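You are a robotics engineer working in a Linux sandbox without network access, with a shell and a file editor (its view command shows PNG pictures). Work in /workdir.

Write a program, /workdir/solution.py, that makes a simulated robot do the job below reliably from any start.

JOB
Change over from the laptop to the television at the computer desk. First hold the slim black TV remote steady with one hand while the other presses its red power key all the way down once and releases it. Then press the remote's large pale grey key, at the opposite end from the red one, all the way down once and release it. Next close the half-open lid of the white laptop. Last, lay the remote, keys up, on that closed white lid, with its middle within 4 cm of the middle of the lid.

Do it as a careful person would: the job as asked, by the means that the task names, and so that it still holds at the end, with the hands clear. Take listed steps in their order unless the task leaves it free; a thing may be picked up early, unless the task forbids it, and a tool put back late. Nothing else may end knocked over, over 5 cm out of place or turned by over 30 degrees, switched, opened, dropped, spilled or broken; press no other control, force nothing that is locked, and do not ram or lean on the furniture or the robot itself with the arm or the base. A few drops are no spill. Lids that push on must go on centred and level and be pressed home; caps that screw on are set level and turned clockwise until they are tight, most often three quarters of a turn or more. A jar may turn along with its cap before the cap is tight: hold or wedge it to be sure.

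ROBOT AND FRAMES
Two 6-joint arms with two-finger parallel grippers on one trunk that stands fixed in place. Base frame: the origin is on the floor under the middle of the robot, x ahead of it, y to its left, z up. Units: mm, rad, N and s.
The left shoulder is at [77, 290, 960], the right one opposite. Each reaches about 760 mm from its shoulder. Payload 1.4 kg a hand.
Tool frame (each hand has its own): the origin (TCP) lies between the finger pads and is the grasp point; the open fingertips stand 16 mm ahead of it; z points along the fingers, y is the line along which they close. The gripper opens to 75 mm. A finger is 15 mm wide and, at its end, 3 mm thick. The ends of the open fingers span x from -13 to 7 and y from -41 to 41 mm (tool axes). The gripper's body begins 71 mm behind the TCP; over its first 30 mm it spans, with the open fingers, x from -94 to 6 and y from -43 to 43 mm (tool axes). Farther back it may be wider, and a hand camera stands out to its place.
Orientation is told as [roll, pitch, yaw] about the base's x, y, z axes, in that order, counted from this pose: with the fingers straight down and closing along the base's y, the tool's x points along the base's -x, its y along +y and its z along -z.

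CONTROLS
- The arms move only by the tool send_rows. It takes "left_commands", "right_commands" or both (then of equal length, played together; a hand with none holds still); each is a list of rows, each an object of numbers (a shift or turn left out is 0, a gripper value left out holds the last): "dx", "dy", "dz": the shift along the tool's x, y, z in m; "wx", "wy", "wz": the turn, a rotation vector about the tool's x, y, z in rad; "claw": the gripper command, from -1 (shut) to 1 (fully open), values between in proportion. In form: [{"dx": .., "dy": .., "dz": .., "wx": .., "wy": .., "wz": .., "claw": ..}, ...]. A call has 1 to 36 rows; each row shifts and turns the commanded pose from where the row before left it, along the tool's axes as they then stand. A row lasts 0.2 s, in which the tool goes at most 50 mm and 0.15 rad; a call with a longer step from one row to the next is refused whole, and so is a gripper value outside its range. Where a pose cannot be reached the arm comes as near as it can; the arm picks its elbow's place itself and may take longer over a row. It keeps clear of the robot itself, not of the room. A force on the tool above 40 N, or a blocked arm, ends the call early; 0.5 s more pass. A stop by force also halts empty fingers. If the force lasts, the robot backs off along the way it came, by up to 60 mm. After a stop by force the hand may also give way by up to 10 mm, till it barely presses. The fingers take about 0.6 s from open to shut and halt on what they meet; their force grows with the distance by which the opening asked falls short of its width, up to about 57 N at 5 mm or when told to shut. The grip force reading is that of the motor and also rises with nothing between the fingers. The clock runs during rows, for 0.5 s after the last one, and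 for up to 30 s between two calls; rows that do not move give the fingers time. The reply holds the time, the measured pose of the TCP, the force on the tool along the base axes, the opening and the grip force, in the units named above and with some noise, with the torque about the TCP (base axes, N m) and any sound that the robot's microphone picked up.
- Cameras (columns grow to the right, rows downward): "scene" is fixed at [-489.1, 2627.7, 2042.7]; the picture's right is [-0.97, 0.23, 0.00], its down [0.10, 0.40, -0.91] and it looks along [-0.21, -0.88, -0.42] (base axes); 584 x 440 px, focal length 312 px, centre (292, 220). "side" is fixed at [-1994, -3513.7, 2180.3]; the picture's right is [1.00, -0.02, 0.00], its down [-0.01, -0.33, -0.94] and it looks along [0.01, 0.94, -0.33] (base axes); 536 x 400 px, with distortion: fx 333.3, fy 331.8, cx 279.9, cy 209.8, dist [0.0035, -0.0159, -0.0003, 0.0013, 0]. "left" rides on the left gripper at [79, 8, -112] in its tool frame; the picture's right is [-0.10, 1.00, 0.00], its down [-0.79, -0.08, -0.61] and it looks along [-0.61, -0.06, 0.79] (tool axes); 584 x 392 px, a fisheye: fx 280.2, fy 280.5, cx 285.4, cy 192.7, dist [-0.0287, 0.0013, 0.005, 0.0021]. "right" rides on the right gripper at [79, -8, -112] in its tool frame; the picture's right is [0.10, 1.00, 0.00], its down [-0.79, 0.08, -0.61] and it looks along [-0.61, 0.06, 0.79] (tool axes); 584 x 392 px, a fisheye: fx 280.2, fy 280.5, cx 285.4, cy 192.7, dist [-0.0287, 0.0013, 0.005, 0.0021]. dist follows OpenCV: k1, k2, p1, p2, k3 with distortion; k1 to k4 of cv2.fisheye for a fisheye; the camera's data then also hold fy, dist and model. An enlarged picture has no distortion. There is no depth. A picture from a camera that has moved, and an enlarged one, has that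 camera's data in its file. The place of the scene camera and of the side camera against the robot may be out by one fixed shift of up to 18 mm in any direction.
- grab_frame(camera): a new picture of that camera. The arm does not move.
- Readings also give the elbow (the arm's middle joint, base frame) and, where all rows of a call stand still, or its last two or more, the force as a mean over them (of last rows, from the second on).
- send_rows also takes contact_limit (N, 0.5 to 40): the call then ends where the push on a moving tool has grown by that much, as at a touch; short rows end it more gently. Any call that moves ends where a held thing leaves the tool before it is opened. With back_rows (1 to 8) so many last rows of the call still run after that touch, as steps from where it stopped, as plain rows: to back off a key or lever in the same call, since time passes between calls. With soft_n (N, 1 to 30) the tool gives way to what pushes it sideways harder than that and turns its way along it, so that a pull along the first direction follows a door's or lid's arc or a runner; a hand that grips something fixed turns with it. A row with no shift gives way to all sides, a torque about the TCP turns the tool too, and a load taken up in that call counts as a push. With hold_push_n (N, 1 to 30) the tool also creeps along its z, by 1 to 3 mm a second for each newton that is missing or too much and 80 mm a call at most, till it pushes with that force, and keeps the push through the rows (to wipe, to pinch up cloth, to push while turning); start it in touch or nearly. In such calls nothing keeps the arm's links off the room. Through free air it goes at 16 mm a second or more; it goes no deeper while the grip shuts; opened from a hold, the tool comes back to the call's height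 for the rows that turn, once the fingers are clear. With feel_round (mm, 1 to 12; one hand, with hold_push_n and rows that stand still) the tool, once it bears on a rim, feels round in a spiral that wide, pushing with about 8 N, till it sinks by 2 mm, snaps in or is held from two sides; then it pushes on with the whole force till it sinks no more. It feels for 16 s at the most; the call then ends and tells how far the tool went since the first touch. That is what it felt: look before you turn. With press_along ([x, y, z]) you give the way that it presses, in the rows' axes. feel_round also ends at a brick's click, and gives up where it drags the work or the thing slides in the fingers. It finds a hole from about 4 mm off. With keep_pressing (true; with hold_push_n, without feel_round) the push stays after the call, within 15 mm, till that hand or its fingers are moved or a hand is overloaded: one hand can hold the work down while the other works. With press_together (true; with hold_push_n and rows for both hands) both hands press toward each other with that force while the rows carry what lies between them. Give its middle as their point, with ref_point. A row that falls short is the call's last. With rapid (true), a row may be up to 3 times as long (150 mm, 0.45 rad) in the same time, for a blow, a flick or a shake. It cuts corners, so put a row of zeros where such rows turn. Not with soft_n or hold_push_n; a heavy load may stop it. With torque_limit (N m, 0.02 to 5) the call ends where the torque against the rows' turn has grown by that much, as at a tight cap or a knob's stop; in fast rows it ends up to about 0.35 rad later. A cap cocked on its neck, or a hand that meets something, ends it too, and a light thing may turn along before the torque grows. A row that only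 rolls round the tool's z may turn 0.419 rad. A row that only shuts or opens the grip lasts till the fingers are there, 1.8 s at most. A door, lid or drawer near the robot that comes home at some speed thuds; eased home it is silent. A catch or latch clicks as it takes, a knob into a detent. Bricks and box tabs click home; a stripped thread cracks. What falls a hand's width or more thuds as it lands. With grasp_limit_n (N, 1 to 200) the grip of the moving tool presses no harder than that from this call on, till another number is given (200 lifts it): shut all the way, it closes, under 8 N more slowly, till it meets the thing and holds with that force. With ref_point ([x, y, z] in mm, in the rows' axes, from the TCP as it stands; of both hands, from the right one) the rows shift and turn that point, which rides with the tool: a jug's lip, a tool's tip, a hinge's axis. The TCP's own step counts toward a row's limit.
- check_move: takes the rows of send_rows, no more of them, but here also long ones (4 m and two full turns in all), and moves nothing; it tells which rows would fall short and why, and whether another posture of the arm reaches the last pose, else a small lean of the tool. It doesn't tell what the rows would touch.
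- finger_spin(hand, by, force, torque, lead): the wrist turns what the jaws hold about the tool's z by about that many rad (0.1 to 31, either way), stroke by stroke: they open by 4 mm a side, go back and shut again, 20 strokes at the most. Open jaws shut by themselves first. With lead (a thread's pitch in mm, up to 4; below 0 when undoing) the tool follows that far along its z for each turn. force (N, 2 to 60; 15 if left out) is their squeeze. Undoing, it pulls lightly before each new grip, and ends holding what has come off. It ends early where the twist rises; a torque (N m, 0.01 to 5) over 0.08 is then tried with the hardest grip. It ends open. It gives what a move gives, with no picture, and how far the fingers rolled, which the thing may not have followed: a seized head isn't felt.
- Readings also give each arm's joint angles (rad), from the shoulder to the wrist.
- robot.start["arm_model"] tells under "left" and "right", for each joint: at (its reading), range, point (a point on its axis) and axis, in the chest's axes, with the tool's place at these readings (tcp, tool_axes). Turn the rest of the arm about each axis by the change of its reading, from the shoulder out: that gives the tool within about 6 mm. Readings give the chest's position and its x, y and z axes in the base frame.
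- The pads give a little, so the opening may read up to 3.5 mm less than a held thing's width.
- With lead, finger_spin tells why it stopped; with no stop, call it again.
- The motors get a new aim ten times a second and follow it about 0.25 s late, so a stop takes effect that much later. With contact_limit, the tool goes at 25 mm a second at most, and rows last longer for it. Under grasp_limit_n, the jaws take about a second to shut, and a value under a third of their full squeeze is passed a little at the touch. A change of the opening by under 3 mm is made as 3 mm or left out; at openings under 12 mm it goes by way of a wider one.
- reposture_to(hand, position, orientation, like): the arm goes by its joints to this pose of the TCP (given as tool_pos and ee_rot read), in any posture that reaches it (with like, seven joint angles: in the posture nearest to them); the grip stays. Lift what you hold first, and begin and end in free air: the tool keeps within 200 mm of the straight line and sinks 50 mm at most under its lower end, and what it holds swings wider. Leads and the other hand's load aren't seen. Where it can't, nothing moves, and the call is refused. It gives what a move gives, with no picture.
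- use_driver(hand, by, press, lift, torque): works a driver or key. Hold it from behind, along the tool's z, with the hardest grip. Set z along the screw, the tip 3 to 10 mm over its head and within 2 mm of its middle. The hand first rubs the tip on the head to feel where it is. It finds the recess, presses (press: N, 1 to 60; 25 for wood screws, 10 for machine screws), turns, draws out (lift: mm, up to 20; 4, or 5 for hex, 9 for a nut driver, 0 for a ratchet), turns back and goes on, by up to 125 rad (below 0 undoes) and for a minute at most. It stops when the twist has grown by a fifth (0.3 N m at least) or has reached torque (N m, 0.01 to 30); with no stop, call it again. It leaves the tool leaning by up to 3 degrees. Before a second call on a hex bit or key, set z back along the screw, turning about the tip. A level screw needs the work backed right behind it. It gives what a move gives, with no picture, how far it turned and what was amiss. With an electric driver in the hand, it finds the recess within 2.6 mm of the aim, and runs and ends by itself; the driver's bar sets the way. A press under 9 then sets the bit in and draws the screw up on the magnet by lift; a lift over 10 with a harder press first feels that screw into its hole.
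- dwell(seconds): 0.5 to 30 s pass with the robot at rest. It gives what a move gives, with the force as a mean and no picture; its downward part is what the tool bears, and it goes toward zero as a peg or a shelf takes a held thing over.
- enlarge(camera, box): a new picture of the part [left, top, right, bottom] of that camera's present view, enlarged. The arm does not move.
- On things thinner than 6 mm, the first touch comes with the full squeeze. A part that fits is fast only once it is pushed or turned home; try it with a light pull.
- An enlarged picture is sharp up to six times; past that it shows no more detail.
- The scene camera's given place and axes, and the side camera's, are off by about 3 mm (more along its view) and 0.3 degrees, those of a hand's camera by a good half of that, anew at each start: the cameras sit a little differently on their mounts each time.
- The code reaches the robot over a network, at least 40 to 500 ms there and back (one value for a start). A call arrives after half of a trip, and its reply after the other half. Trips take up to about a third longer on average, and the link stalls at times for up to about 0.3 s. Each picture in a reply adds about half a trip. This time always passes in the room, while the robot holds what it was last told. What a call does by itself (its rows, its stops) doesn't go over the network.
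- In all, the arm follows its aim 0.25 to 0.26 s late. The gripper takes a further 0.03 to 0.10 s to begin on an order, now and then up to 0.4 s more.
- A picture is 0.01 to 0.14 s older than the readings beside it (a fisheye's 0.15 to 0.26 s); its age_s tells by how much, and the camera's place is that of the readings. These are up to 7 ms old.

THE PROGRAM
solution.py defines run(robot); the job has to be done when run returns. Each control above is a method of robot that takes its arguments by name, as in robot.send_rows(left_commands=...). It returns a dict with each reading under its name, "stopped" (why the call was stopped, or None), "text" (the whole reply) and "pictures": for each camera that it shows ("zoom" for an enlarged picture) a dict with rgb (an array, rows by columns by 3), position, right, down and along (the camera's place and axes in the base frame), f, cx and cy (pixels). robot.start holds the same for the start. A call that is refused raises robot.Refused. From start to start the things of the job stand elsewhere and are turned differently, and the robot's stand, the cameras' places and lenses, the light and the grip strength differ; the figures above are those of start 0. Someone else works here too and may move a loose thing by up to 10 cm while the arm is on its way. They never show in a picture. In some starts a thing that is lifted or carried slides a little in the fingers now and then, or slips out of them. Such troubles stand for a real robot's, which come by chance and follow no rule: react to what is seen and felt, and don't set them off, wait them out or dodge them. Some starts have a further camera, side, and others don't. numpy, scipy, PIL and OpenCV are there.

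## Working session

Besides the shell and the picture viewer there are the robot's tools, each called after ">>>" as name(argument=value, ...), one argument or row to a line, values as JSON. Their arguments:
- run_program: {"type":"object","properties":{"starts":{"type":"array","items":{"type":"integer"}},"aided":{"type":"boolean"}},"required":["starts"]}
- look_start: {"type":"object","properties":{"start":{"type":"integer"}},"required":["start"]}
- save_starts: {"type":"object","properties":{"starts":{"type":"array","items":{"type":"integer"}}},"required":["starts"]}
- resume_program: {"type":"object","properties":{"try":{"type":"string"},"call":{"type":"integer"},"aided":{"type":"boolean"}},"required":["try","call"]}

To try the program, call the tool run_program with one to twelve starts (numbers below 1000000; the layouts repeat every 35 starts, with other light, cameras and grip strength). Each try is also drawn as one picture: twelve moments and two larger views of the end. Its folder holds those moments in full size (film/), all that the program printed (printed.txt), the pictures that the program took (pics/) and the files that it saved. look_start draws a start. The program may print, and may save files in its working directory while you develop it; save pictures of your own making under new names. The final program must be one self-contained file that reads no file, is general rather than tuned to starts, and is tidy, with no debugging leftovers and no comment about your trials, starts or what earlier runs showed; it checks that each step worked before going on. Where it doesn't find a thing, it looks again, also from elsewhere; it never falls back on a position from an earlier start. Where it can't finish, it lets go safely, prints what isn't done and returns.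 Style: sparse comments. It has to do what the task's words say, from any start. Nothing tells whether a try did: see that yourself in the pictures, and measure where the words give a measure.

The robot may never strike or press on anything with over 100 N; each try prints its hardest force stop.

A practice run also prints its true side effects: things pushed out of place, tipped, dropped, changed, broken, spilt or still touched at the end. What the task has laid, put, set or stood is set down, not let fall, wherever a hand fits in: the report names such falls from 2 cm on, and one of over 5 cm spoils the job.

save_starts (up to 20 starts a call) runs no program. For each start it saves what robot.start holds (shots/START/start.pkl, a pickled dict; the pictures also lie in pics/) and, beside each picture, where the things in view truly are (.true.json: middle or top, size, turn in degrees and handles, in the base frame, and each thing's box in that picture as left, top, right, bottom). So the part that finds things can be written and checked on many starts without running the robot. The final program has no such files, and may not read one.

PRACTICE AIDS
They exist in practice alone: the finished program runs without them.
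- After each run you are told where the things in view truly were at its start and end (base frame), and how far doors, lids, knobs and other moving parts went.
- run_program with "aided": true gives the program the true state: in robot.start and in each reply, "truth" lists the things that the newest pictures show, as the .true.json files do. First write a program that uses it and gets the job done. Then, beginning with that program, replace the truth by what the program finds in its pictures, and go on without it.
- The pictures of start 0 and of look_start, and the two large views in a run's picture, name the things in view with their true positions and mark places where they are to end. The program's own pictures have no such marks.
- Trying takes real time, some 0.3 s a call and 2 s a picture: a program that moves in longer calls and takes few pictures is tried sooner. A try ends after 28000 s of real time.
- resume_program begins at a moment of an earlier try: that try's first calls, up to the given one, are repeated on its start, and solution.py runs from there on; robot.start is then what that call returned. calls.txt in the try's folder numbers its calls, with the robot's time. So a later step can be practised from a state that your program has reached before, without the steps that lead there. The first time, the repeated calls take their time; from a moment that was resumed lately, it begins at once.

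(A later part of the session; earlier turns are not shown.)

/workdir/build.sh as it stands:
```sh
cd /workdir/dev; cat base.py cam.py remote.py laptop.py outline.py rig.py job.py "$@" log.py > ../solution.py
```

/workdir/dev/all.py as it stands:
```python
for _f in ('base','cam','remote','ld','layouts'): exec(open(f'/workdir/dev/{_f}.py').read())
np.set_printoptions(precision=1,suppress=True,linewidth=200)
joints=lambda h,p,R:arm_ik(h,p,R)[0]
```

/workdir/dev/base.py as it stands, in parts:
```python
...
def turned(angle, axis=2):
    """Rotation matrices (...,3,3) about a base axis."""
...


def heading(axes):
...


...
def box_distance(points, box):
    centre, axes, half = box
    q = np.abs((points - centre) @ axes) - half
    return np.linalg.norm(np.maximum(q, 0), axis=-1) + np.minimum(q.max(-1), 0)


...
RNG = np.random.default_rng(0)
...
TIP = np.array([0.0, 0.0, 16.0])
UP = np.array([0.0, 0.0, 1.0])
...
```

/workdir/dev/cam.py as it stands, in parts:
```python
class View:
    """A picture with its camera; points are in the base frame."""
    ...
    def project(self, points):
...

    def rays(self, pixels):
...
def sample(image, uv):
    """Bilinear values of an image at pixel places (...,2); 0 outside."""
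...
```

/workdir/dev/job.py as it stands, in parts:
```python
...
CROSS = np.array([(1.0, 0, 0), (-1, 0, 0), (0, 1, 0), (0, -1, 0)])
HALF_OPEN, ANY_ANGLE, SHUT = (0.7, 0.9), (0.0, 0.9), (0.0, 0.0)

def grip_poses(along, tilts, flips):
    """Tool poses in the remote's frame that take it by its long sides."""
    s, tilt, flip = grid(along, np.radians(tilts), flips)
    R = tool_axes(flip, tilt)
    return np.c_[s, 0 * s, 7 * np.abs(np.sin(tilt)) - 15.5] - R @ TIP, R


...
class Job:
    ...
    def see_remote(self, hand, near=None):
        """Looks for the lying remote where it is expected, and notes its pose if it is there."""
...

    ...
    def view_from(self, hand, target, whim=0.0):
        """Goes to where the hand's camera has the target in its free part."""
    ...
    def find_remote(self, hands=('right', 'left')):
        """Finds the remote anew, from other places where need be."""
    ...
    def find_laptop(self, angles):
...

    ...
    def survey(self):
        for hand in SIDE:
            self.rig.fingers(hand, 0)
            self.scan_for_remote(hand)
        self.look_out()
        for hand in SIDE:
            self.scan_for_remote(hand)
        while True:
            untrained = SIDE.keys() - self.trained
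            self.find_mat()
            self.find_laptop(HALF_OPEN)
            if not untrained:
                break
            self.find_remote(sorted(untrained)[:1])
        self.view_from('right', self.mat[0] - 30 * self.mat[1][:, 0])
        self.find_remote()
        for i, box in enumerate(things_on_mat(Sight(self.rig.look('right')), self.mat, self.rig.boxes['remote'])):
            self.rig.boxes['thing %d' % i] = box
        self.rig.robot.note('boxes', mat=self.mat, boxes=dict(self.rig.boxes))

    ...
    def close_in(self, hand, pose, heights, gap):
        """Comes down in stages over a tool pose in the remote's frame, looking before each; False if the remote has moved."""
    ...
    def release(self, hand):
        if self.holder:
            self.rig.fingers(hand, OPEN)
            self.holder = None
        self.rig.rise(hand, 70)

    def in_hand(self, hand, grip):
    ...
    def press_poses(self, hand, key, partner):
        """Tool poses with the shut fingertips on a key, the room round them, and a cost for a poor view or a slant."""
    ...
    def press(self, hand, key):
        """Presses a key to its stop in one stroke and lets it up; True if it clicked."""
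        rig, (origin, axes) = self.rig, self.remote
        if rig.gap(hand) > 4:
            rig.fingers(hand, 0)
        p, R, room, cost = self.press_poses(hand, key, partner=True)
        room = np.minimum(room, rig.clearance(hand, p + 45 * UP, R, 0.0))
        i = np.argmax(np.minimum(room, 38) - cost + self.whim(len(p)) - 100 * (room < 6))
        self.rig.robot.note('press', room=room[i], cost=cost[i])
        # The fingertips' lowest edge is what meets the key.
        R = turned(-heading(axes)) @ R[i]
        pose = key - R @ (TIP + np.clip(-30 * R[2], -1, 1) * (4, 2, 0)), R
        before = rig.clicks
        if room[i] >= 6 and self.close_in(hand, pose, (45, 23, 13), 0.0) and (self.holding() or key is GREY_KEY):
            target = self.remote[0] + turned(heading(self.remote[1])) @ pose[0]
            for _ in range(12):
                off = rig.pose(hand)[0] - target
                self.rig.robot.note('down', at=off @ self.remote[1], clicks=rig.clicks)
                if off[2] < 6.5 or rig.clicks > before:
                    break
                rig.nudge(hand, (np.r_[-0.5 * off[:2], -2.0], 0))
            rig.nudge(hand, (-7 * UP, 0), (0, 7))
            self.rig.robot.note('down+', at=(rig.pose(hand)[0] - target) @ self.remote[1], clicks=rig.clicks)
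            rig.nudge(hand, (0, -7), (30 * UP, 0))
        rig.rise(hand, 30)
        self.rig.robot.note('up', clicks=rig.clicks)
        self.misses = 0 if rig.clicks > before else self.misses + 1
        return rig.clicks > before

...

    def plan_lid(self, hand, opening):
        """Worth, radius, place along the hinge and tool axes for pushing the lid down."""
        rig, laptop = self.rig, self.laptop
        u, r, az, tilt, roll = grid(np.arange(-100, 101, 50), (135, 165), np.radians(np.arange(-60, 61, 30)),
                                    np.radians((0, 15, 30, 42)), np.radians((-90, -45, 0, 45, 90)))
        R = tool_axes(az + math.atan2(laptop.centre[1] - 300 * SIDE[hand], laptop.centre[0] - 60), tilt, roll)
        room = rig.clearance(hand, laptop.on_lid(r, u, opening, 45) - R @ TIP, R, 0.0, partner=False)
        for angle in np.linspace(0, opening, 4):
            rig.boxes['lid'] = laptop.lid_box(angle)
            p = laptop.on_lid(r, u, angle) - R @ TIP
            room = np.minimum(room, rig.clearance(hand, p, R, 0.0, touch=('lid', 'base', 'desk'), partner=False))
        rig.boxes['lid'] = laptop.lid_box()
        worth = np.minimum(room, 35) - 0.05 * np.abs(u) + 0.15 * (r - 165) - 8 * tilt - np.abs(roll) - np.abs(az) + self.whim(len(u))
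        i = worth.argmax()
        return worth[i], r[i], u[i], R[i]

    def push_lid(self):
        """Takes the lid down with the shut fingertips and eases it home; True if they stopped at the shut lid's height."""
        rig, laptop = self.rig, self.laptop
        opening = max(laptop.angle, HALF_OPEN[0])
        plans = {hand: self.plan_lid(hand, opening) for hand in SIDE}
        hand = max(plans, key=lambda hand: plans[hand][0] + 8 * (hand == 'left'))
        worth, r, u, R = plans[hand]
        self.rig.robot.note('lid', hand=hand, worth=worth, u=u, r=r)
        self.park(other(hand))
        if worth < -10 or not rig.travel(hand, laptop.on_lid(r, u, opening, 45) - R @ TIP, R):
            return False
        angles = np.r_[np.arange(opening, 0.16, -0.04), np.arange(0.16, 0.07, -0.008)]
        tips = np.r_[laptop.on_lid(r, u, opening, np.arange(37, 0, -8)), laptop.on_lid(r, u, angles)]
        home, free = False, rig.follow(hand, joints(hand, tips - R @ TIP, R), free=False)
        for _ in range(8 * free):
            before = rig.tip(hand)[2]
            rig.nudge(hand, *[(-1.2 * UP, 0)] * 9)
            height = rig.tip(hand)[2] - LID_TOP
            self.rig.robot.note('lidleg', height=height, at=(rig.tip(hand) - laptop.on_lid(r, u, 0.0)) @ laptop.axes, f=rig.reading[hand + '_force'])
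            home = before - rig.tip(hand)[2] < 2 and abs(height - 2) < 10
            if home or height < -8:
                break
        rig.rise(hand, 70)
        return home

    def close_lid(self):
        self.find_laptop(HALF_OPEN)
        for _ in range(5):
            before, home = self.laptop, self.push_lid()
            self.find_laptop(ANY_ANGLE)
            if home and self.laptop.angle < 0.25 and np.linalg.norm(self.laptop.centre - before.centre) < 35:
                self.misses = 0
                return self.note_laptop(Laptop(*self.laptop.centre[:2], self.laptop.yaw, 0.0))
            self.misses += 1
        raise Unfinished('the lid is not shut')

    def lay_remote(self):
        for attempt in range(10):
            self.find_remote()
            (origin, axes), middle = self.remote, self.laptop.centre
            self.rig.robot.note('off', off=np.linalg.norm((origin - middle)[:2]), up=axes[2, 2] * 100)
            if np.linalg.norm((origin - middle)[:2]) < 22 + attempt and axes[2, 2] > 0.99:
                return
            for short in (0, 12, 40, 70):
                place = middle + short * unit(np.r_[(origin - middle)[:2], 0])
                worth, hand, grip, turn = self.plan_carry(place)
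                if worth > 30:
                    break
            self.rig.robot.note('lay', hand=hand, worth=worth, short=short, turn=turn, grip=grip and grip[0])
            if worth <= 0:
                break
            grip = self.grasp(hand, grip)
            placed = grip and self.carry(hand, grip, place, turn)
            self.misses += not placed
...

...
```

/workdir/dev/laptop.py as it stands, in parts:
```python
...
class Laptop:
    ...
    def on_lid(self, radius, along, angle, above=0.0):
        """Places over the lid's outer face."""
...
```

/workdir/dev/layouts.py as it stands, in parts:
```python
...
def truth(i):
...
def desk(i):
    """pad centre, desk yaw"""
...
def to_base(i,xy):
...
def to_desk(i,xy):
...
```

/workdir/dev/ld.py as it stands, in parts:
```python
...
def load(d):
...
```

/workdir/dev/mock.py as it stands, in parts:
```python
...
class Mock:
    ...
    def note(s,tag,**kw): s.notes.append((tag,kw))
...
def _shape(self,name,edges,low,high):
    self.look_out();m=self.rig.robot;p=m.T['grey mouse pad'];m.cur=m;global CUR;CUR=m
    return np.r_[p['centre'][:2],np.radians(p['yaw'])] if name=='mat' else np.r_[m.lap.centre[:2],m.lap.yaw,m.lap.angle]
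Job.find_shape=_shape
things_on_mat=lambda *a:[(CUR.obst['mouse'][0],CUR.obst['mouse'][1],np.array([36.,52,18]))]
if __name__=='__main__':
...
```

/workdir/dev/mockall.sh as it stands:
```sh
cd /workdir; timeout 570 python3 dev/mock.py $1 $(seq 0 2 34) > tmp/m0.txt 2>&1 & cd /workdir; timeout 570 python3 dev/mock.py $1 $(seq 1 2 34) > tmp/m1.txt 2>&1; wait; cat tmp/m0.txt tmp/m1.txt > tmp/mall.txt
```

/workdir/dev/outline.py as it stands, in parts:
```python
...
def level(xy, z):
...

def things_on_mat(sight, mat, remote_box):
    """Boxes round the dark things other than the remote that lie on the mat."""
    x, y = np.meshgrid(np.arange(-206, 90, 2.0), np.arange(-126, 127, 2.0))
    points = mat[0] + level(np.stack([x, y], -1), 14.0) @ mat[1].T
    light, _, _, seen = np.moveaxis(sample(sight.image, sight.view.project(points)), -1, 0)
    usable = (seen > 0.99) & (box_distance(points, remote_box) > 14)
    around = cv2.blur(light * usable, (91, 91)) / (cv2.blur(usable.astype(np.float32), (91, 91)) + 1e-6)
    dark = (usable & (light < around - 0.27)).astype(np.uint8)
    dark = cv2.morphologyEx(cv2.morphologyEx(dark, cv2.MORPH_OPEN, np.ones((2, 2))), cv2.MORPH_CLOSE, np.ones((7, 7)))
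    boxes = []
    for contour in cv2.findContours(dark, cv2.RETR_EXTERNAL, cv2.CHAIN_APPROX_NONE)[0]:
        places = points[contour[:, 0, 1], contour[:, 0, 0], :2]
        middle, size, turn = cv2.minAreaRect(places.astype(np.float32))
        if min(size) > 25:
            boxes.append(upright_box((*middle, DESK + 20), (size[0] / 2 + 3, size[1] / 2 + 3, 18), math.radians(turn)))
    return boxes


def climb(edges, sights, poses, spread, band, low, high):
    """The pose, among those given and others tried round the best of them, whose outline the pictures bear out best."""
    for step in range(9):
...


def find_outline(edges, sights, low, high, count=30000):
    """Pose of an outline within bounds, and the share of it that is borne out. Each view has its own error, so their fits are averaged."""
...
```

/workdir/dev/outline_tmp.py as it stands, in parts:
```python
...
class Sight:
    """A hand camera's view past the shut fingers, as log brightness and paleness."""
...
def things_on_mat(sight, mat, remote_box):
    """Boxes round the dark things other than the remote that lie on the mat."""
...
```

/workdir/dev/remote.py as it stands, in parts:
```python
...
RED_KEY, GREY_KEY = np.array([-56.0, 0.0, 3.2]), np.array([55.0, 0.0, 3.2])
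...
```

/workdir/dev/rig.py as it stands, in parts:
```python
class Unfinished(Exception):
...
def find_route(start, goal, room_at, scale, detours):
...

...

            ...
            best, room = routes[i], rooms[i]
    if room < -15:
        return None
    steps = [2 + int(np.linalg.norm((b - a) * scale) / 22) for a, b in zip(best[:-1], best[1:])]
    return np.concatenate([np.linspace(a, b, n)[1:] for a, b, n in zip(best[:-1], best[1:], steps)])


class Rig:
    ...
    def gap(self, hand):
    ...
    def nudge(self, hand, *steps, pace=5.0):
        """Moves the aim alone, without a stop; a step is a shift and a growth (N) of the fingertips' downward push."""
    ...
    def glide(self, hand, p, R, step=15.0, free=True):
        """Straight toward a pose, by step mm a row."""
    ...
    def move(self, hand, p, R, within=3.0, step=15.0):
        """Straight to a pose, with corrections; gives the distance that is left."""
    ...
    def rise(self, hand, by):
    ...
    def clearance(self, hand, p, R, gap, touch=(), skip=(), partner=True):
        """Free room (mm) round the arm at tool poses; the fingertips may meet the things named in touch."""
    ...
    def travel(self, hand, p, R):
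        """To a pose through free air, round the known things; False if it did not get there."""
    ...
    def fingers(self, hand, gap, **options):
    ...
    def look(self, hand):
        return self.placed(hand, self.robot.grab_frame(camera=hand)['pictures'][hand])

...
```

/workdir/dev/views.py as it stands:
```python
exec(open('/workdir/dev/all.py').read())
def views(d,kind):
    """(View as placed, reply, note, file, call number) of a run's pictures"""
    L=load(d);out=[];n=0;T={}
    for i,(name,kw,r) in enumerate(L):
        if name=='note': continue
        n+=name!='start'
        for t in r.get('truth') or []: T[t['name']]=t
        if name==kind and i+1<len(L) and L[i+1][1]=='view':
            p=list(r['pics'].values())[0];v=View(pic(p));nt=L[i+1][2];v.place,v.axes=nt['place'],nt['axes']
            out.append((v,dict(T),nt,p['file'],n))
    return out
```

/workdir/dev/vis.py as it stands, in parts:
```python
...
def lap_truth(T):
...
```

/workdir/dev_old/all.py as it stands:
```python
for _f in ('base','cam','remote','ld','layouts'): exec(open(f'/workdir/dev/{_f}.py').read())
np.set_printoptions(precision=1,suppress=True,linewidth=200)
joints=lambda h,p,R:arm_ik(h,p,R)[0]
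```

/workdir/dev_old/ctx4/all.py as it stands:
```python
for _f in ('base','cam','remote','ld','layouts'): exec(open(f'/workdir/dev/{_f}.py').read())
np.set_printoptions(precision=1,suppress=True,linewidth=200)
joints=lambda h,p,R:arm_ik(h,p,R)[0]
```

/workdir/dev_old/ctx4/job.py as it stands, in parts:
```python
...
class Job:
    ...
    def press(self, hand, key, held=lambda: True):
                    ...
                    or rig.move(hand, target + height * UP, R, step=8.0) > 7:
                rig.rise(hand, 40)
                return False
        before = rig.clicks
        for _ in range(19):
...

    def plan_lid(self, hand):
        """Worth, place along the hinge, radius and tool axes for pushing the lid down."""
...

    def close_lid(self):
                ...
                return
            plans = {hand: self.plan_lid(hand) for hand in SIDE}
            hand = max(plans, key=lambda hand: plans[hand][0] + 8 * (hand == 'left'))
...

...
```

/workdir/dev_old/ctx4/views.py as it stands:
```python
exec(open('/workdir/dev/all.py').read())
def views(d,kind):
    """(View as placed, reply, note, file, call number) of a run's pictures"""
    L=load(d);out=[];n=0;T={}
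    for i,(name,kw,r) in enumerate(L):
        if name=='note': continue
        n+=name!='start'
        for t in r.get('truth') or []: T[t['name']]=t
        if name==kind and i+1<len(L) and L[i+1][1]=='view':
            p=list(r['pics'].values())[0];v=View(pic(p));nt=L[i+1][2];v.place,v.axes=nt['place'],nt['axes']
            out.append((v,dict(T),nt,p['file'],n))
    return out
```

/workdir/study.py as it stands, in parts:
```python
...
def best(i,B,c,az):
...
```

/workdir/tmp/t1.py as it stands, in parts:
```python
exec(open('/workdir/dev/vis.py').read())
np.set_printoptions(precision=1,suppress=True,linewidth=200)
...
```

```bash
cd /workdir && python3 - <<'E'
s=open('/workdir/dev/base.py').read()
s=s.replace('''    centre, axes, half = box
    q = np.abs((points - centre) @ axes) - half
''','''    """Distance to a box; a slanting one takes in all that lies under it."""
    centre, axes, half = box
    local = (points - centre) @ axes
    if axes[2, 2] < 0.9:
        top = centre[2] + abs(axes[2, 0]) * half[0]
        local = local + np.maximum(np.minimum(-local[..., 2:] / axes[2, 2], top - points[..., 2:]), 0) * axes[2]
    q = np.abs(local) - half
''')
open('/workdir/dev/base.py','w').write(s)
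s=open('/workdir/dev/rig.py').read()
s=s.replace('''    if room < -15:
        return None
    steps = [2 + int(np.linalg.norm((b - a) * scale) / 22) for a, b in zip(best[:-1], best[1:])]
    return np.concatenate([np.linspace(a, b, n)[1:] for a, b, n in zip(best[:-1], best[1:], steps)])
''','''    steps = [2 + int(np.linalg.norm((b - a) * scale) / 22) for a, b in zip(best[:-1], best[1:])]
    path = np.concatenate([np.linspace(a, b, n)[1:] for a, b, n in zip(best[:-1], best[1:], steps)])
    return path if room > -20 and room_at(path).min() > min(ends[0], 12) - 7 else None
''')
open('/workdir/dev/rig.py','w').write(s)
s=open('/workdir/dev/job.py').read()
s=s.replace("7 * np.abs(np.sin(tilt)) - 15.5","5 * np.abs(np.sin(tilt)) - 16")
a=s.index("            for _ in range(12):\n                off = rig.pose");b=s.index("        rig.rise(hand, 30)\n        self.rig.robot.note('up'")
s=s[:a]+'''            for _ in range(30):
                off = rig.pose(hand)[0] - target
                self.rig.robot.note('down', at=off @ self.remote[1], clicks=rig.clicks)
                if rig.clicks > before or off[2] < -11:
                    break
                rig.nudge(hand, (np.r_[-0.5 * off[:2] * (off[2] > 4), -2.0], 0))
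            if rig.clicks > before:
                rig.nudge(hand, (0, 4))
                self.rig.robot.note('down+', at=(rig.pose(hand)[0] - target) @ self.remote[1], clicks=rig.clicks)
                rig.nudge(hand, (4 * UP, -4), (25 * UP, 0), pace=15.0)
'''+s[b:]
open('/workdir/dev/job.py','w').write(s)
E
cat > dev/e10.py <<'E'


def _press(self, hand, key):
    rig, (origin, axes) = self.rig, self.remote
    if rig.gap(hand) > 4: rig.fingers(hand, 0)
    p, R, room, cost = self.press_poses(hand, key, partner=True)
    room = np.minimum(room, rig.clearance(hand, p + 45 * UP, R, 0.0))
    i = np.argmax(np.minimum(room, 38) - cost)
    R0 = R[i]; R = turned(-heading(axes)) @ R[i]
    pose = key - R @ (TIP + np.clip(-30 * R[2], -1, 1) * (4, 2, 0)), R
    if not self.close_in(hand, pose, (45, 23, 13), 0.0): return False
    name = 'tv remote power key' if key is RED_KEY else 'tv remote source key'
    def tv():
        im = rig.robot.enlarge(camera='scene', box=[425, 110, 485, 180])['pictures']['zoom']['rgb']
        h, w = im.shape[:2]
        return np.asarray(im)[int(.35 * h):int(.6 * h), int(.35 * w):int(.6 * w)].mean((0, 1)).round().astype(int).tolist()
    depth = lambda: rig.robot.T.get(name, {}).get('now')
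    print(name, 'tv', tv())
    for rep in range(3):
        self.see_remote(hand)
        target = self.remote[0] + turned(heading(self.remote[1])) @ pose[0]
        rig.move(hand, target + 13 * UP, R0, step=9.0)
        before = rig.clicks; o = []
        for _ in range(30):
            off = rig.pose(hand)[0] - target
            if rig.clicks > before or off[2] < -11: break
            rig.nudge(hand, (np.r_[-0.5 * off[:2] * (off[2] > 4), -2.0], 0))
        o += ['click', rig.clicks - before, depth(), tv()]
        rig.nudge(hand, (0, 4))
        o += ['bottom', rig.clicks - before, depth(), ((rig.pose(hand)[0] - target) @ self.remote[1]).round().tolist(), tv()]
        if rep:
            tr = []
            for k in range(12):
                rig.nudge(hand, (0, -0.6)); tr.append((depth(), rig.clicks - before))
                if depth() < (1.1, 0.7)[rep - 1]: break
            o += ['eased', tr[-4:], tv()]
            rig.nudge(hand, (0, 0.6 * len(tr)))
            o += ['again', rig.clicks - before, depth(), tv()]
        rig.nudge(hand, (4 * UP, -4), (25 * UP, 0), pace=15.0)
        o += ['up', rig.clicks - before, depth(), tv()]
        print(*o)
    rig.rise(hand, 30)
    return True
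Job.press = _press
def _none(self): pass
Job.close_lid = Job.lay_remote = _none
E
bash build.sh e10.py
```

```text
(no output)
```

>>> run_program(
  starts=[44],
  aided=true,
)

```text
start 44: the program ran to its end; ended at 411 s after 298 calls; force stops 0; side effects: none; picture: runs/021_start44/film.png
truly, at the start (base frame, mm): tv remote middle [611.0, -117.0, 751.0], turned 36.0 degrees; badge press middle [-3930.0, -60.0, 895.0], turned 90.0 degrees; white laptop lid middle [613.0, 227.0, 823.0], turned to 44.7 degrees (shut 0.0, open 110.0); white laptop middle [612.0, 196.0, 745.0], turned 7.0 degrees
truly, at the end (base frame, mm): tv remote middle [535.0, -49.0, 751.0], turned -7.0 degrees; badge press middle [-3930.0, -60.0, 895.0], turned 90.0 degrees; tv remote source key middle [528.0, -104.0, 760.0], slid to -0.0 (shut 0.0, open 2.0); white laptop lid middle [613.0, 227.0, 823.0], turned to 44.7 degrees (shut 0.0, open 110.0); white laptop middle [612.0, 196.0, 745.0], turned 7.0 degrees
truly, parts that move: white laptop lid turns from 0 (shut) to 110 (open) degrees: 44.7 at the start, 44.7 to 44.7 on the way, 44.7 at the end; tv remote power key slides from 0 (shut) to 2 (open) mm: -0 at the start, -0 to 2 on the way, -0 at the end; tv remote source key slides from 0 (shut) to 2 (open) mm: -0 at the start, -0 to 2 on the way, -0 at the end
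tv remote power key tv [153, 166, 175]
click 1 1.3 [133, 105, 86] bottom 1 2.0 [-0.0, -0.0, -6.0] [133, 105, 86] up 1 -0.0 [133, 105, 86]
click 1 1.3 [153, 166, 175] bottom 1 2.0 [2.0, 3.0, -8.0] [153, 166, 175] eased [(2.0, 1), (1.9, 1), (1.3, 3), (-0.0, 3)] [153, 166, 175] again 4 1.3 [133, 105, 86] up 4 -0.0 [133, 105, 86]
click 1 1.4 [153, 166, 175] bottom 1 2.0 [2.0, 5.0, -8.0] [153, 166, 175] eased [(2.0, 1), (2.0, 1), (1.7, 1), (0.0, 1)] [153, 166, 175] again 2 1.8 [133, 105, 86] up 2 -0.0 [133, 105, 86]
tv remote source key tv [133, 105, 86]
click 1 2.0 [74, 92, 82] bottom 1 2.0 [0.0, 0.0, -4.0] [74, 92, 82] up 1 -0.0 [74, 92, 82]
click 1 1.3 [133, 105, 86] bottom 1 2.0 [-0.0, 1.0, -5.0] [133, 105, 86] eased [(2.0, 2), (1.5, 2), (1.2, 2), (-0.0, 2)] [74, 92, 82] again 2 0.5 [74, 92, 82] up 2 -0.0 [74, 92, 82]
click 1 1.6 [133, 105, 86] bottom 1 2.0 [-2.0, 2.0, -5.0] [133, 105, 86] eased [(2.0, 2), (2.0, 2), (2.0, 2), (0.2, 2)] [133, 105, 86] again 3 -0.0 [74, 92, 82] up 3 -0.0 [74, 92, 82]
```

```bash
cd /workdir
python3 - <<'E'
exec(open('/workdir/dev/all.py').read())
for i in range(35):
    st=pickle.load(open(f'/workdir/shots/{i}/start.pkl','rb'))
    print(i,*[(c[:2],to_desk(i,np.array(p['position'][:2])).round(-1).tolist(),p['rgb'].shape[1],round(p['f'])) for c,p in st['pictures'].items() if c in('scene','side')],end=' | ')
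L=pickle.load(open('/workdir/runs/021_start44/log.pkl','rb'));print(to_desk(44,np.array(L[0][2]['pics']['scene']['position'][:2])),L[0][2]['pics']['scene']['f'])
E
```

```text
0 ('sc', [-1110.0, 2870.0], 584, 312) ('si', [-2620.0, -3280.0], 536, 333) | 1 ('sc', [-340.0, -40.0], 584, 256) | 2 ('sc', [-2380.0, -3060.0], 584, 299) ('si', [-1170.0, 3120.0], 536, 296) | 3 ('sc', [-220.0, 1880.0], 584, 282) ('si', [330.0, 2320.0], 536, 451) | 4 ('sc', [-80.0, 1210.0], 584, 303) ('si', [-1900.0, 2750.0], 536, 259) | 5 ('sc', [-2270.0, -2680.0], 584, 271) ('si', [-3780.0, -3650.0], 536, 384) | 6 ('sc', [-1690.0, -3380.0], 584, 340) ('si', [-3020.0, -2970.0], 536, 288) | 7 ('sc', [-250.0, 2080.0], 584, 264) ('si', [-2260.0, 3020.0], 536, 266) | 8 ('sc', [-130.0, 2090.0], 584, 344) ('si', [280.0, 2430.0], 536, 411) | 9 ('sc', [-1260.0, -3860.0], 584, 415) ('si', [-1510.0, -3020.0], 536, 305) | 10 ('sc', [-650.0, -2010.0], 584, 271) ('si', [-2680.0, -2950.0], 536, 303) | 11 ('sc', [210.0, 1890.0], 584, 398) ('si', [-180.0, 3460.0], 536, 429) | 12 ('sc', [-2530.0, -2660.0], 584, 257) ('si', [-2570.0, -3400.0], 536, 328) | 13 ('sc', [-380.0, 2020.0], 584, 253) ('si', [-1190.0, -3090.0], 536, 329) | 14 ('sc', [290.0, 3230.0], 584, 496) ('si', [-2580.0, 2990.0], 536, 278) | 15 ('sc', [-420.0, -1580.0], 584, 241) ('si', [240.0, 1490.0], 536, 382) | 16 ('sc', [-680.0, 2640.0], 584, 318) ('si', [-1840.0, 2780.0], 536, 261) | 17 ('sc', [-1890.0, -2960.0], 584, 316) ('si', [-740.0, -2560.0], 536, 318) | 18 ('sc', [-1260.0, -3780.0], 584, 398) ('si', [40.0, 2150.0], 536, 347) | 19 ('sc', [-800.0, 2410.0], 584, 247) ('si', [-1700.0, 3280.0], 536, 301) | 20 ('sc', [-430.0, 2130.0], 584, 263) ('si', [-1220.0, 3030.0], 536, 300) | 21 ('sc', [-500.0, 2170.0], 584, 263) ('si', [-2300.0, -2940.0],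 536, 297) | 22 ('sc', [-3540.0, 2670.0], 584, 604) ('si', [-4420.0, 2030.0], 536, 561) | 23 ('sc', [-2730.0, -2990.0], 584, 301) ('si', [-1010.0, 2680.0], 536, 249) | 24 ('sc', [-2210.0, -2780.0], 584, 278) ('si', [-2160.0, -3520.0], 536, 337) | 25 ('sc', [-1900.0, 2820.0], 584, 264) ('si', [-740.0, 2700.0], 536, 307) | 26 ('sc', [-290.0, 1880.0], 584, 271) ('si', [-960.0, 2830.0], 536, 304) | 27 ('sc', [-2520.0, 3000.0], 584, 284) ('si', [-4730.0, 2310.0], 536, 561) | 28 ('sc', [-1300.0, 3040.0], 584, 306) ('si', [-1260.0, -2410.0], 536, 266) | 29 ('sc', [-2200.0, -3230.0], 584, 351) ('si', [-1410.0, 3010.0], 536, 301) | 30 ('sc', [120.0, 2090.0], 584, 371) ('si', [-870.0, 2830.0], 536, 299) | 31 ('sc', [-1950.0, 3300.0], 584, 331) ('si', [-4150.0, -2730.0], 536, 342) | 32 ('sc', [-1020.0, 3050.0], 584, 305) ('si', [-10.0, 2300.0], 536, 343) | 33 ('sc', [-1900.0, -2640.0], 584, 262) ('si', [-790.0, 2430.0], 536, 251) | 34 ('sc', [-500.0, 2680.0], 584, 326) ('si', [-990.0, -2150.0], 536, 245) | [-1424.7 -2349.8] 254.9
```

```bash
cd /workdir && python3 - <<'E'
exec(open('/workdir/dev/all.py').read())
L=load('/workdir/runs/021_start44')
z=[r['pics']['zoom'] for n,k,r in L if n=='enlarge' and k['camera']=='scene']
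v=View(pic(z[1]));h,w=v.rgb.shape[:2];d=v.rays([.47*w,.47*h]);print(z[1]['file'])
c,a=desk(44)
for X in (200,300,400):
    t=(X+c[0]-v.place[0])/d[0];p=v.place+t*d;print(X,to_desk(44,p[:2]),p[2])
ims=[cv2.resize(cv2.imread(z[i]['file']),(377,440)) for i in (0,1)]
for s in (9,10):
    st=pickle.load(open(f'/workdir/shots/{s}/start.pkl','rb'));u=View(st['pictures']['scene']);im=u.rgb[:,:,::-1].copy()
    for X in (200,300,400):
        t=(X+c[0]-v.place[0])/d[0];p=v.place+t*d;q=u.project(np.r_[to_base(s,to_desk(44,p[:2])),p[2]]);cv2.circle(im,(int(q[0]),int(q[1])),2,(0,255,0),-1)
    ims.append(im)
cv2.imwrite('tmp/m.png',np.hstack(ims))
E
```

```text
/workdir/runs/021_start44/pics/131_zoom.png
200 [ 200.  1938.7] 1358.2067418914944
300 [ 300.  2202.6] 1315.1961394351329
400 [ 400.  2466.6] 1272.1855369787713
```

View /workdir/tmp/m.png

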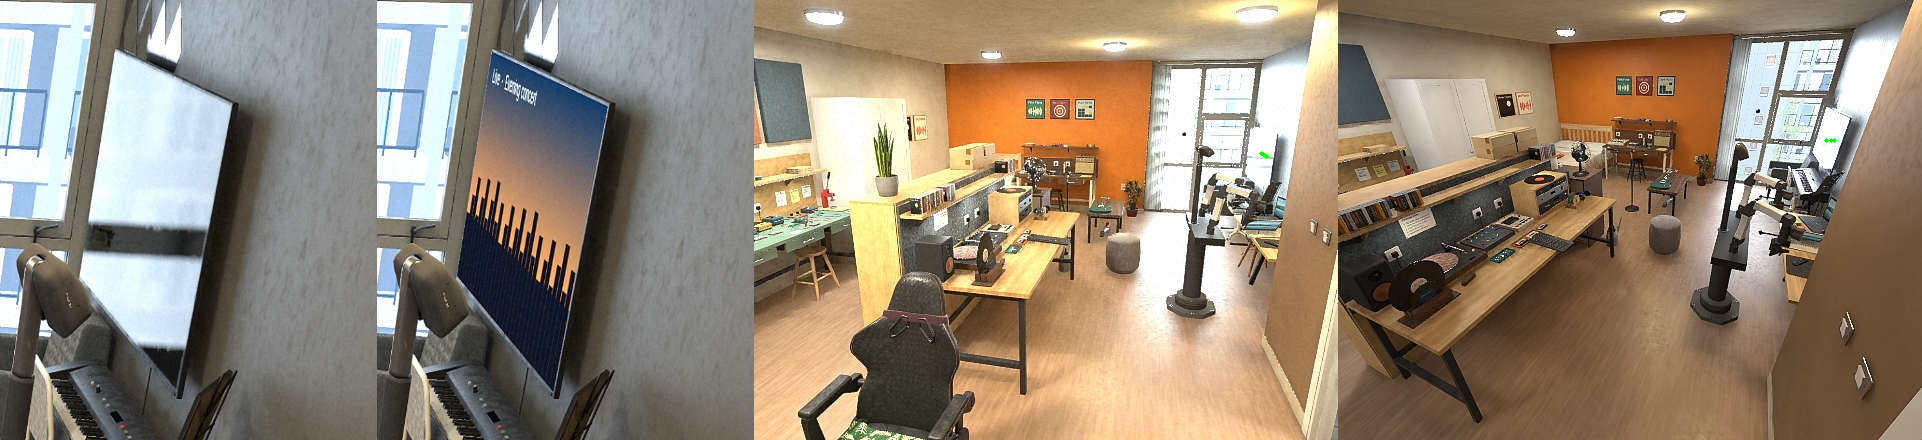

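```bash
cd /workdir && rm -f dev/outline_tmp.py && cat > tmp/t2.py <<'E'
exec(open('/workdir/dev/vis.py').read())
import glob
ims=[]
for d in sorted(glob.glob('/workdir/runs/0[12][9012]_start*')):
    if int(d.split('/')[-1][:3])<19: continue
    L=load(d);s=int(d.split('start')[1]);n=0
    for name,kw,r in L[1:]:
        if name=='note' and kw=='boxes': break
        n+=name!='note'
    x=[v for v in views(d,'grab_frame') if v[4]<=n][-1];v=x[0];S=Sight(v);mat=r['mat']
    X,Y=np.meshgrid(np.arange(-220,221,2.),np.arange(-138,139,2.))
    im=sample(S.image,v.project(mat[0]+np.stack([X,Y,0*X+14],-1)@mat[1].T));ok=im[...,3]>.99
    g=im[...,0]-np.median(im[...,0][ok]);im=np.repeat((np.clip(170+g*130,0,255)*ok).astype(np.uint8)[...,None],3,2).copy()
    B=things_on_mat(S,mat,r['boxes']['remote'])
    for b in B:
        P=((b[0]+np.array([(1,1,0),(1,-1,0),(-1,-1,0),(-1,1,0)])*b[2]@b[1].T-mat[0])@mat[1])[:,:2];cv2.polylines(im,[((P+(220,138))/2).astype(np.int32)],True,(0,255,0))
    print(d[-11:],[(to_desk(s,b[0][:2]),b[2][:2]) for b in B])
    ims.append(im)
while len(ims)%5: ims.append(0*im)
cv2.imwrite('tmp/m.png',cv2.resize(np.vstack([np.hstack(ims[i:i+5]) for i in range(0,len(ims),5)]),None,fx=1.4,fy=1.4))
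E
python3 tmp/t2.py
```

```text
019_start36 [(array([ 14.7, -56.2]), array([39.7, 40.1])), (array([-146.3,  -60. ]), array([103.6,  19.8]))]
019_start38 [(array([-112.5,   16.2]), array([53.3, 24.7])), (array([ 10.2, -70.2]), array([49., 42.]))]
019_start41 [(array([-33.4,  56.4]), array([95.3, 17.5])), (array([ 22.1, -51.3]), array([50., 37.]))]
019_start44 [(array([ -1.5, -69.4]), array([44.2, 52.8]))]
019_start49 [(array([  4.9, -51.4]), array([62.8, 36.7]))]
019_start68 [(array([ 13.9, -55.1]), array([41.1, 45.3]))]
020_start36 [(array([ 13.9, -56.4]), array([39.1, 40.5])), (array([-146.4,  -60.1]), array([ 19.1, 102.9]))]
020_start44 [(array([ -2.1, -70.1]), array([44.1, 53. ]))]
020_start49 [(array([  9.8, -47.6]), array([60., 35.]))]
021_start44 [(array([ -1.1, -70.1]), array([46.9, 49.4]))]
```

View /workdir/tmp/m.png

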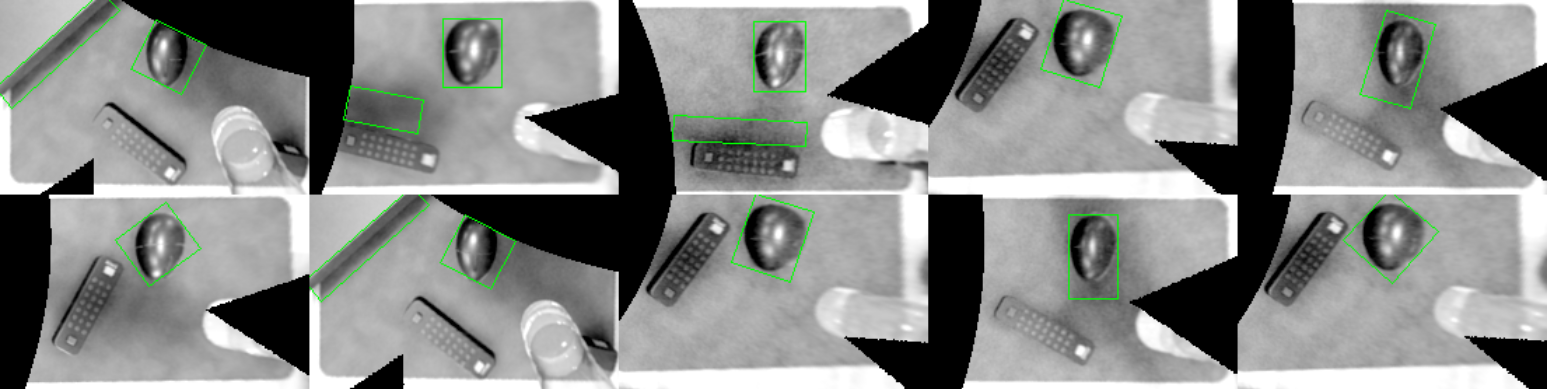

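```bash
cd /workdir && python3 - <<'E'
s=open('dev/outline.py').read()
a=s.index('def things_on_mat');b=s.index('def climb')
new='''def things_on_mat(sight, mat, remote_box):
    """Boxes round the compact dark things, other than the remote, that lie on the mat. Shadows are less dark."""
    centre, axes = mat
    local = level(np.dstack(np.meshgrid(np.arange(-206, 90, 2.0), np.arange(-130, 131, 2.0))), 16.0)
    points = centre + local @ axes.T
    light, _, _, seen = np.moveaxis(sample(sight.image, sight.view.project(points)), -1, 0)
    usable = (seen > 0.99) & (box_distance(points, remote_box) > 12)
    shade = usable * (cv2.medianBlur(np.uint8(np.clip(200 + 50 * light * usable, 0, 255) * usable), 5) * 0 + 0) if 0 else \\
        usable * (cv2.blur(light * usable, (71, 71)) / (cv2.blur(np.float32(usable), (71, 71)) + 1e-6) - light)
    dark = cv2.morphologyEx(np.uint8(shade > 0.33), cv2.MORPH_OPEN, np.ones((2, 2)))
    count, labels = cv2.connectedComponents(cv2.morphologyEx(dark, cv2.MORPH_CLOSE, np.ones((11, 11))))
    boxes = []
    for blob in (labels == i for i in range(1, count)):
        low, high = local[blob].min(0), local[blob].max(0)
        if shade[blob].max() > 0.6 and (np.abs((high - low)[:2] - 85) < 50).all():
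            boxes.append((centre + axes @ (low + high) / 2, axes, (high - low) / 2 + (3, 3, 20)))
    return boxes


'''
new=new.replace("usable * (cv2.medianBlur(np.uint8(np.clip(200 + 50 * light * usable, 0, 255) * usable), 5) * 0 + 0) if 0 else \\\n        ","")
open('dev/outline.py','w').write(s[:a]+new+s[b:])
E
python3 tmp/t2.py
cat > tmp/t6.py <<'E'
exec(open('/workdir/dev/vis.py').read())
for s in (36,38,41,44,49,68):
    d=f'/workdir/runs/019_start{s}';L=load(d);V=views(d,'grab_frame');n=0;T=truth(s);k=0
    tr=lap_truth(T)
    for name,kw,r in L[1:]:
        n+=name!='note'
        if name=='note' and kw=='shape' and r['name']=='laptop':
            k+=1
            if k in(2,) or k>4: continue
            S=[Sight(v[0]) for v in V if v[4]<=n][-2:];o=[]
            for ang in((0,0),(.7,.9)):
                p,sh=find_outline(laptop_edges,S,np.r_[tr[:3]-(130,130,.6),ang[0]],np.r_[tr[:3]+(130,130,.6),ang[1]],12000)
                o.append('%.2f %s %.1f'%(sh,(p[:2]-tr[:2]).round(),np.degrees(p[2]-tr[2])))
            print(s,'open' if k<3 else 'shut',*o,sep=' | ')
E
python3 tmp/t6.py
```

```text
019_start36 [(array([ 14., -59.]), array([32., 46.]))]
019_start38 [(array([  8.2, -70.1]), array([40., 49.]))]
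019_start41 [(array([ 20.1, -51.3]), array([37., 48.]))]
019_start44 [(array([ -1.9, -72.2]), array([44., 53.])), (array([-156.1,  -37.5]), array([21., 28.]))]
019_start49 [(array([  7.4, -58.2]), array([35., 49.]))]
019_start68 [(array([  2.3, -49.5]), array([23., 47.]))]
020_start36 [(array([ 12.4, -60.2]), array([31., 47.]))]
020_start44 [(array([ -2. , -72.7]), array([43., 53.]))]
020_start49 [(array([  8.3, -58.5]), array([34., 49.]))]
021_start44 [(array([ -1.3, -71.3]), array([44., 53.])), (array([-154.6,  -39.8]), array([22., 27.]))]
36 | open | 0.74 [-4.  4.] -0.2 | 0.81 [2. 6.] -0.3
36 | shut | 0.81 [-2.  4.] -0.0 | 0.67 [3. 8.] -0.8
36 | shut | 0.82 [0. 6.] -0.1 | 0.68 [3. 8.] -0.9
38 | open | 0.79 [  1. -11.] -1.2 | 0.84 [ 5. -5.] -1.2
41 | open | 0.60 [-0. 10.] 1.8 | 0.93 [-0.  9.] 2.1
44 | open | 0.76 [-9.  4.] 0.8 | 0.83 [-4.  7.] 2.5
44 | shut | 0.87 [ -4. -11.] -1.1 | 0.72 [ -9. -10.] -1.7
44 | shut | 0.88 [ -5. -12.] -0.6 | 0.74 [ -8. -10.] -2.0
49 | open | 0.67 [4. 3.] -0.2 | 0.87 [2. 0.] -1.1
49 | shut | 0.86 [2. 6.] -1.4 | 0.80 [-1.  5.] -0.9
49 | shut | 0.86 [3. 2.] -1.6 | 0.80 [-1.  4.] -0.4
68 | open | 0.89 [3. 9.] 1.0 | 0.72 [-3. 12.] 0.8
68 | shut | 0.89 [-0.  6.] -0.4 | 0.67 [4. 9.] 0.3
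68 | shut | 0.89 [2. 8.] 0.3 | 0.67 [5. 9.] 0.2
```

```bash
cd /workdir && python3 - <<'E'
s=open('dev/outline.py').read()
a=s.index('def things_on_mat');b=s.index('def climb')
new='''def mouse_box(sight, mat, remote_box):
    """A box round the largest compact dark thing on the mat other than the remote, or None. Shadows are less dark."""
    centre, axes = mat
    local = level(np.dstack(np.meshgrid(np.arange(-206, 90, 2.0), np.arange(-130, 131, 2.0))), 16.0)
    points = centre + local @ axes.T
    light, _, _, seen = np.moveaxis(sample(sight.image, sight.view.project(points)), -1, 0)
    usable = (seen > 0.99) & (box_distance(points, remote_box) > 14)
    shade = usable * (cv2.blur(light * usable, (71, 71)) / (cv2.blur(np.float32(usable), (71, 71)) + 1e-6) - light)
    dark = cv2.morphologyEx(np.uint8(shade > 0.26), cv2.MORPH_OPEN, np.ones((2, 2)))
    count, labels = cv2.connectedComponents(cv2.morphologyEx(dark, cv2.MORPH_CLOSE, np.ones((11, 11))))
    for blob in sorted((labels == i for i in range(1, count)), key=lambda blob: -(shade[blob] > 0.6).sum()):
        low, high = local[blob].min(0), local[blob].max(0)
        if shade[blob].max() > 0.6 and (np.abs((high - low)[:2] - 90) < 45).all():
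            return centre + axes @ (low + high) / 2, axes, (high - low) / 2 + (0, 0, 20)
    return None


'''
open('dev/outline.py','w').write(s[:a]+new+s[b:])
s=open('dev/job.py').read()
a=s.index("        self.view_from('right', self.mat[0] - 30");b=s.index("        self.rig.robot.note('boxes'")
s=s[:a]+'''        for trial in range(3):
            self.view_from('right', self.mat[0] - 30 * self.mat[1][:, 0], 15.0 * trial)
            self.find_remote()
            box = mouse_box(Sight(self.rig.look('right')), self.mat, self.rig.boxes['remote'])
            if box:
                self.rig.boxes['mouse'] = box
                break
'''+s[b:]
a=s.index("    def close_lid(self):");b=s.index("    def lay_remote")
s=s[:a]+'''    def close_lid(self):
        for _ in range(5):
            self.find_laptop(HALF_OPEN)
            before = self.laptop.centre
            if self.push_lid():
                self.find_laptop(SHUT)
                if np.linalg.norm(self.laptop.centre - before) < 35:
                    self.misses = 0
                    return
            self.misses += 1
        raise Unfinished('the lid is not shut')

'''+s[b:]
s=s.replace("HALF_OPEN, ANY_ANGLE, SHUT = (0.7, 0.9), (0.0, 0.9), (0.0, 0.0)","HALF_OPEN, SHUT = (0.72, 0.88), (0.0, 0.0)")
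s=s.replace("def plan_lid(self, hand, opening):","def plan_lid(self, hand):").replace("        opening = max(laptop.angle, HALF_OPEN[0])\n","").replace("self.plan_lid(hand, opening)","self.plan_lid(hand)").replace("opening","laptop.angle")
s=s.replace("""        if worth < -10 or not rig.travel(hand, laptop.on_lid(r, u, laptop.angle, 45) - R @ TIP, R):
            return False
""","""        over = laptop.on_lid(r, u, laptop.angle, 45) - R @ TIP
        if worth < -10 or not rig.travel(hand, over, R):
            return False
""").replace("""        rig.rise(hand, 70)
        return home""","""        rig.rise(hand, 40)
        rig.glide(hand, over, R, step=25.0)
        return home""")
open('dev/job.py','w').write(s)
s=open('dev/mock.py').read()
s=s.replace("things_on_mat=lambda *a:[(CUR.obst['mouse'][0],CUR.obst['mouse'][1],np.array([36.,52,18]))]","mouse_box=lambda *a:(CUR.obst['mouse'][0],CUR.obst['mouse'][1],np.array([38.,52,20]))")
s=s.replace("m.lap.yaw,m.lap.angle]","m.lap.yaw,np.clip(m.lap.angle,low[3],high[3])]")
open('dev/mock.py','w').write(s)
E
sed -i "s/B=things_on_mat(S,mat,r\['boxes'\]\['remote'\])/B=[mouse_box(S,mat,r['boxes']['remote'])]/" tmp/t2.py; python3 tmp/t2.py; python3 dev/mock.py 0 9 3
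cat > dev/e11.py <<'E'


def _press(self, hand, key):
    rig, (origin, axes) = self.rig, self.remote
    if rig.gap(hand) > 4: rig.fingers(hand, 0)
    p, R, room, cost = self.press_poses(hand, key, partner=True)
    room = np.minimum(room, rig.clearance(hand, p + 45 * UP, R, 0.0))
    i = np.argmax(np.minimum(room, 38) - cost)
    R0 = R[i]; R = turned(-heading(axes)) @ R[i]
    pose = key - R @ (TIP + np.clip(-30 * R[2], -1, 1) * (4, 2, 0)), R
    if not self.close_in(hand, pose, (45, 23, 13), 0.0): return False
    name = 'tv remote power key' if key is RED_KEY else 'tv remote source key'
    TV = self.mat[0] + turned(heading(self.mat[1]) + 0.052) @ (300, 2200, 573); cam = None
    for c in ('scene', 'side'):
        if c in rig.robot.start['pictures']:
            v = View(rig.robot.start['pictures'][c]); uv = v.project(TV)
            if (v.place - TV) @ self.mat[1][:, 1] < -1500 and (TV - v.place) @ v.axes[:, 2] > 0 and 25 < uv[0] < v.rgb.shape[1] - 25 and 25 < uv[1] < v.rgb.shape[0] - 25: cam = c, uv.astype(int).tolist()
    def tv():
        if not cam: return None
        u, v = cam[1]
        im = np.asarray(rig.robot.enlarge(camera=cam[0], box=[u - 24, v - 24, u + 24, v + 24])['pictures']['zoom']['rgb'])
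        return cv2.resize(im, (16, 16), interpolation=cv2.INTER_AREA).astype(float)[3:13, 3:13]
    depth = lambda: rig.robot.T.get(name, {}).get('now')
    first = tv(); state = 0; out = {}
    for rep in range(5):
        self.see_remote(hand)
        for prof in 'ABC':
            target = self.remote[0] + turned(heading(self.remote[1])) @ pose[0]
            rig.move(hand, target + (12 + RNG.uniform(0, 2)) * UP, R0, step=9.0)
            before = rig.clicks
            for _ in range(30):
                off = rig.pose(hand)[0] - target
                if rig.clicks > before or off[2] < -11: break
                rig.nudge(hand, (np.r_[-0.5 * off[:2] * (off[2] > 4), -2.0], 0))
            c0 = rig.clicks; d0 = depth()
            rig.nudge(hand, (0, {'A': 4, 'B': 2.5, 'C': 3}[prof]), pace={'A': 5, 'B': 5, 'C': 10}[prof])
            c1 = rig.clicks; d1 = depth(); at = (rig.pose(hand)[0] - target) @ self.remote[1]
            if prof == 'A': rig.nudge(hand, (4 * UP, -4), (25 * UP, 0), pace=15.0)
            if prof == 'B': rig.nudge(hand, (25 * UP, -4), pace=30.0)
            if prof == 'C': rig.nudge(hand, (30 * UP, 0), (0, -3), pace=15.0)
            n = rig.clicks - before; state ^= n > 0; tag = ''
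            if n > 1 and cam:
                now = int(np.abs(tv() - first).mean() > 6); tag = 'TOGGLED' if now != state else 'ok'; state = now
            out.setdefault(prof, []).append('%d%d%d%s' % (c0 - before, c1 - c0, rig.clicks - c1, tag) + (':%s' % d1 if d1 != 2 else '') + ('(%.0f %.0f %.0f)' % tuple(at) if n != 1 or rep == 0 else ''))
    for k, v in out.items(): print(name[10:15], 'tilt%d' % np.degrees(np.arccos(-R0[2, 2])), k, *v)
    rig.rise(hand, 30)
    return True
Job.press = _press
def _none(self): pass
Job.close_lid = Job.lay_remote = _none
E
bash build.sh e11.py
```

```text
019_start36 [(array([ 15., -59.]), array([30., 43.]))]
019_start38 [(array([  8.2, -70.1]), array([39., 46.]))]
019_start41 [(array([ 20.1, -51.3]), array([34., 47.]))]
019_start44 [(array([ -1.9, -71.2]), array([41., 51.]))]
019_start49 [(array([  7.9, -47.3]), array([32., 57.]))]
019_start68 [(array([ 16.3, -49.8]), array([34., 46.]))]
020_start36 [(array([ 13.4, -60.3]), array([29., 44.]))]
020_start44 [(array([ -1.9, -71.7]), array([42., 51.]))]
020_start49 [(array([  7.7, -48.5]), array([32., 56.]))]
021_start44 [(array([ -1.3, -71.3]), array([41., 50.]))]
9 off 3 r/l1 g/r0  plan 27l10 36r01 pr [39, 47] lid [('l', 31)] lay [('l', 40, 0)] m91 b159 a37 j3 w131 l18 r33 97 31 4s
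3 off 3 r/l1 g/r0  plan 24r10 35r01 pr [35, 47] lid [('l', 20)] lay [('r', 54, 0)] m58 b85 a36 j5 w93 l10 r52 95 33 4s
```

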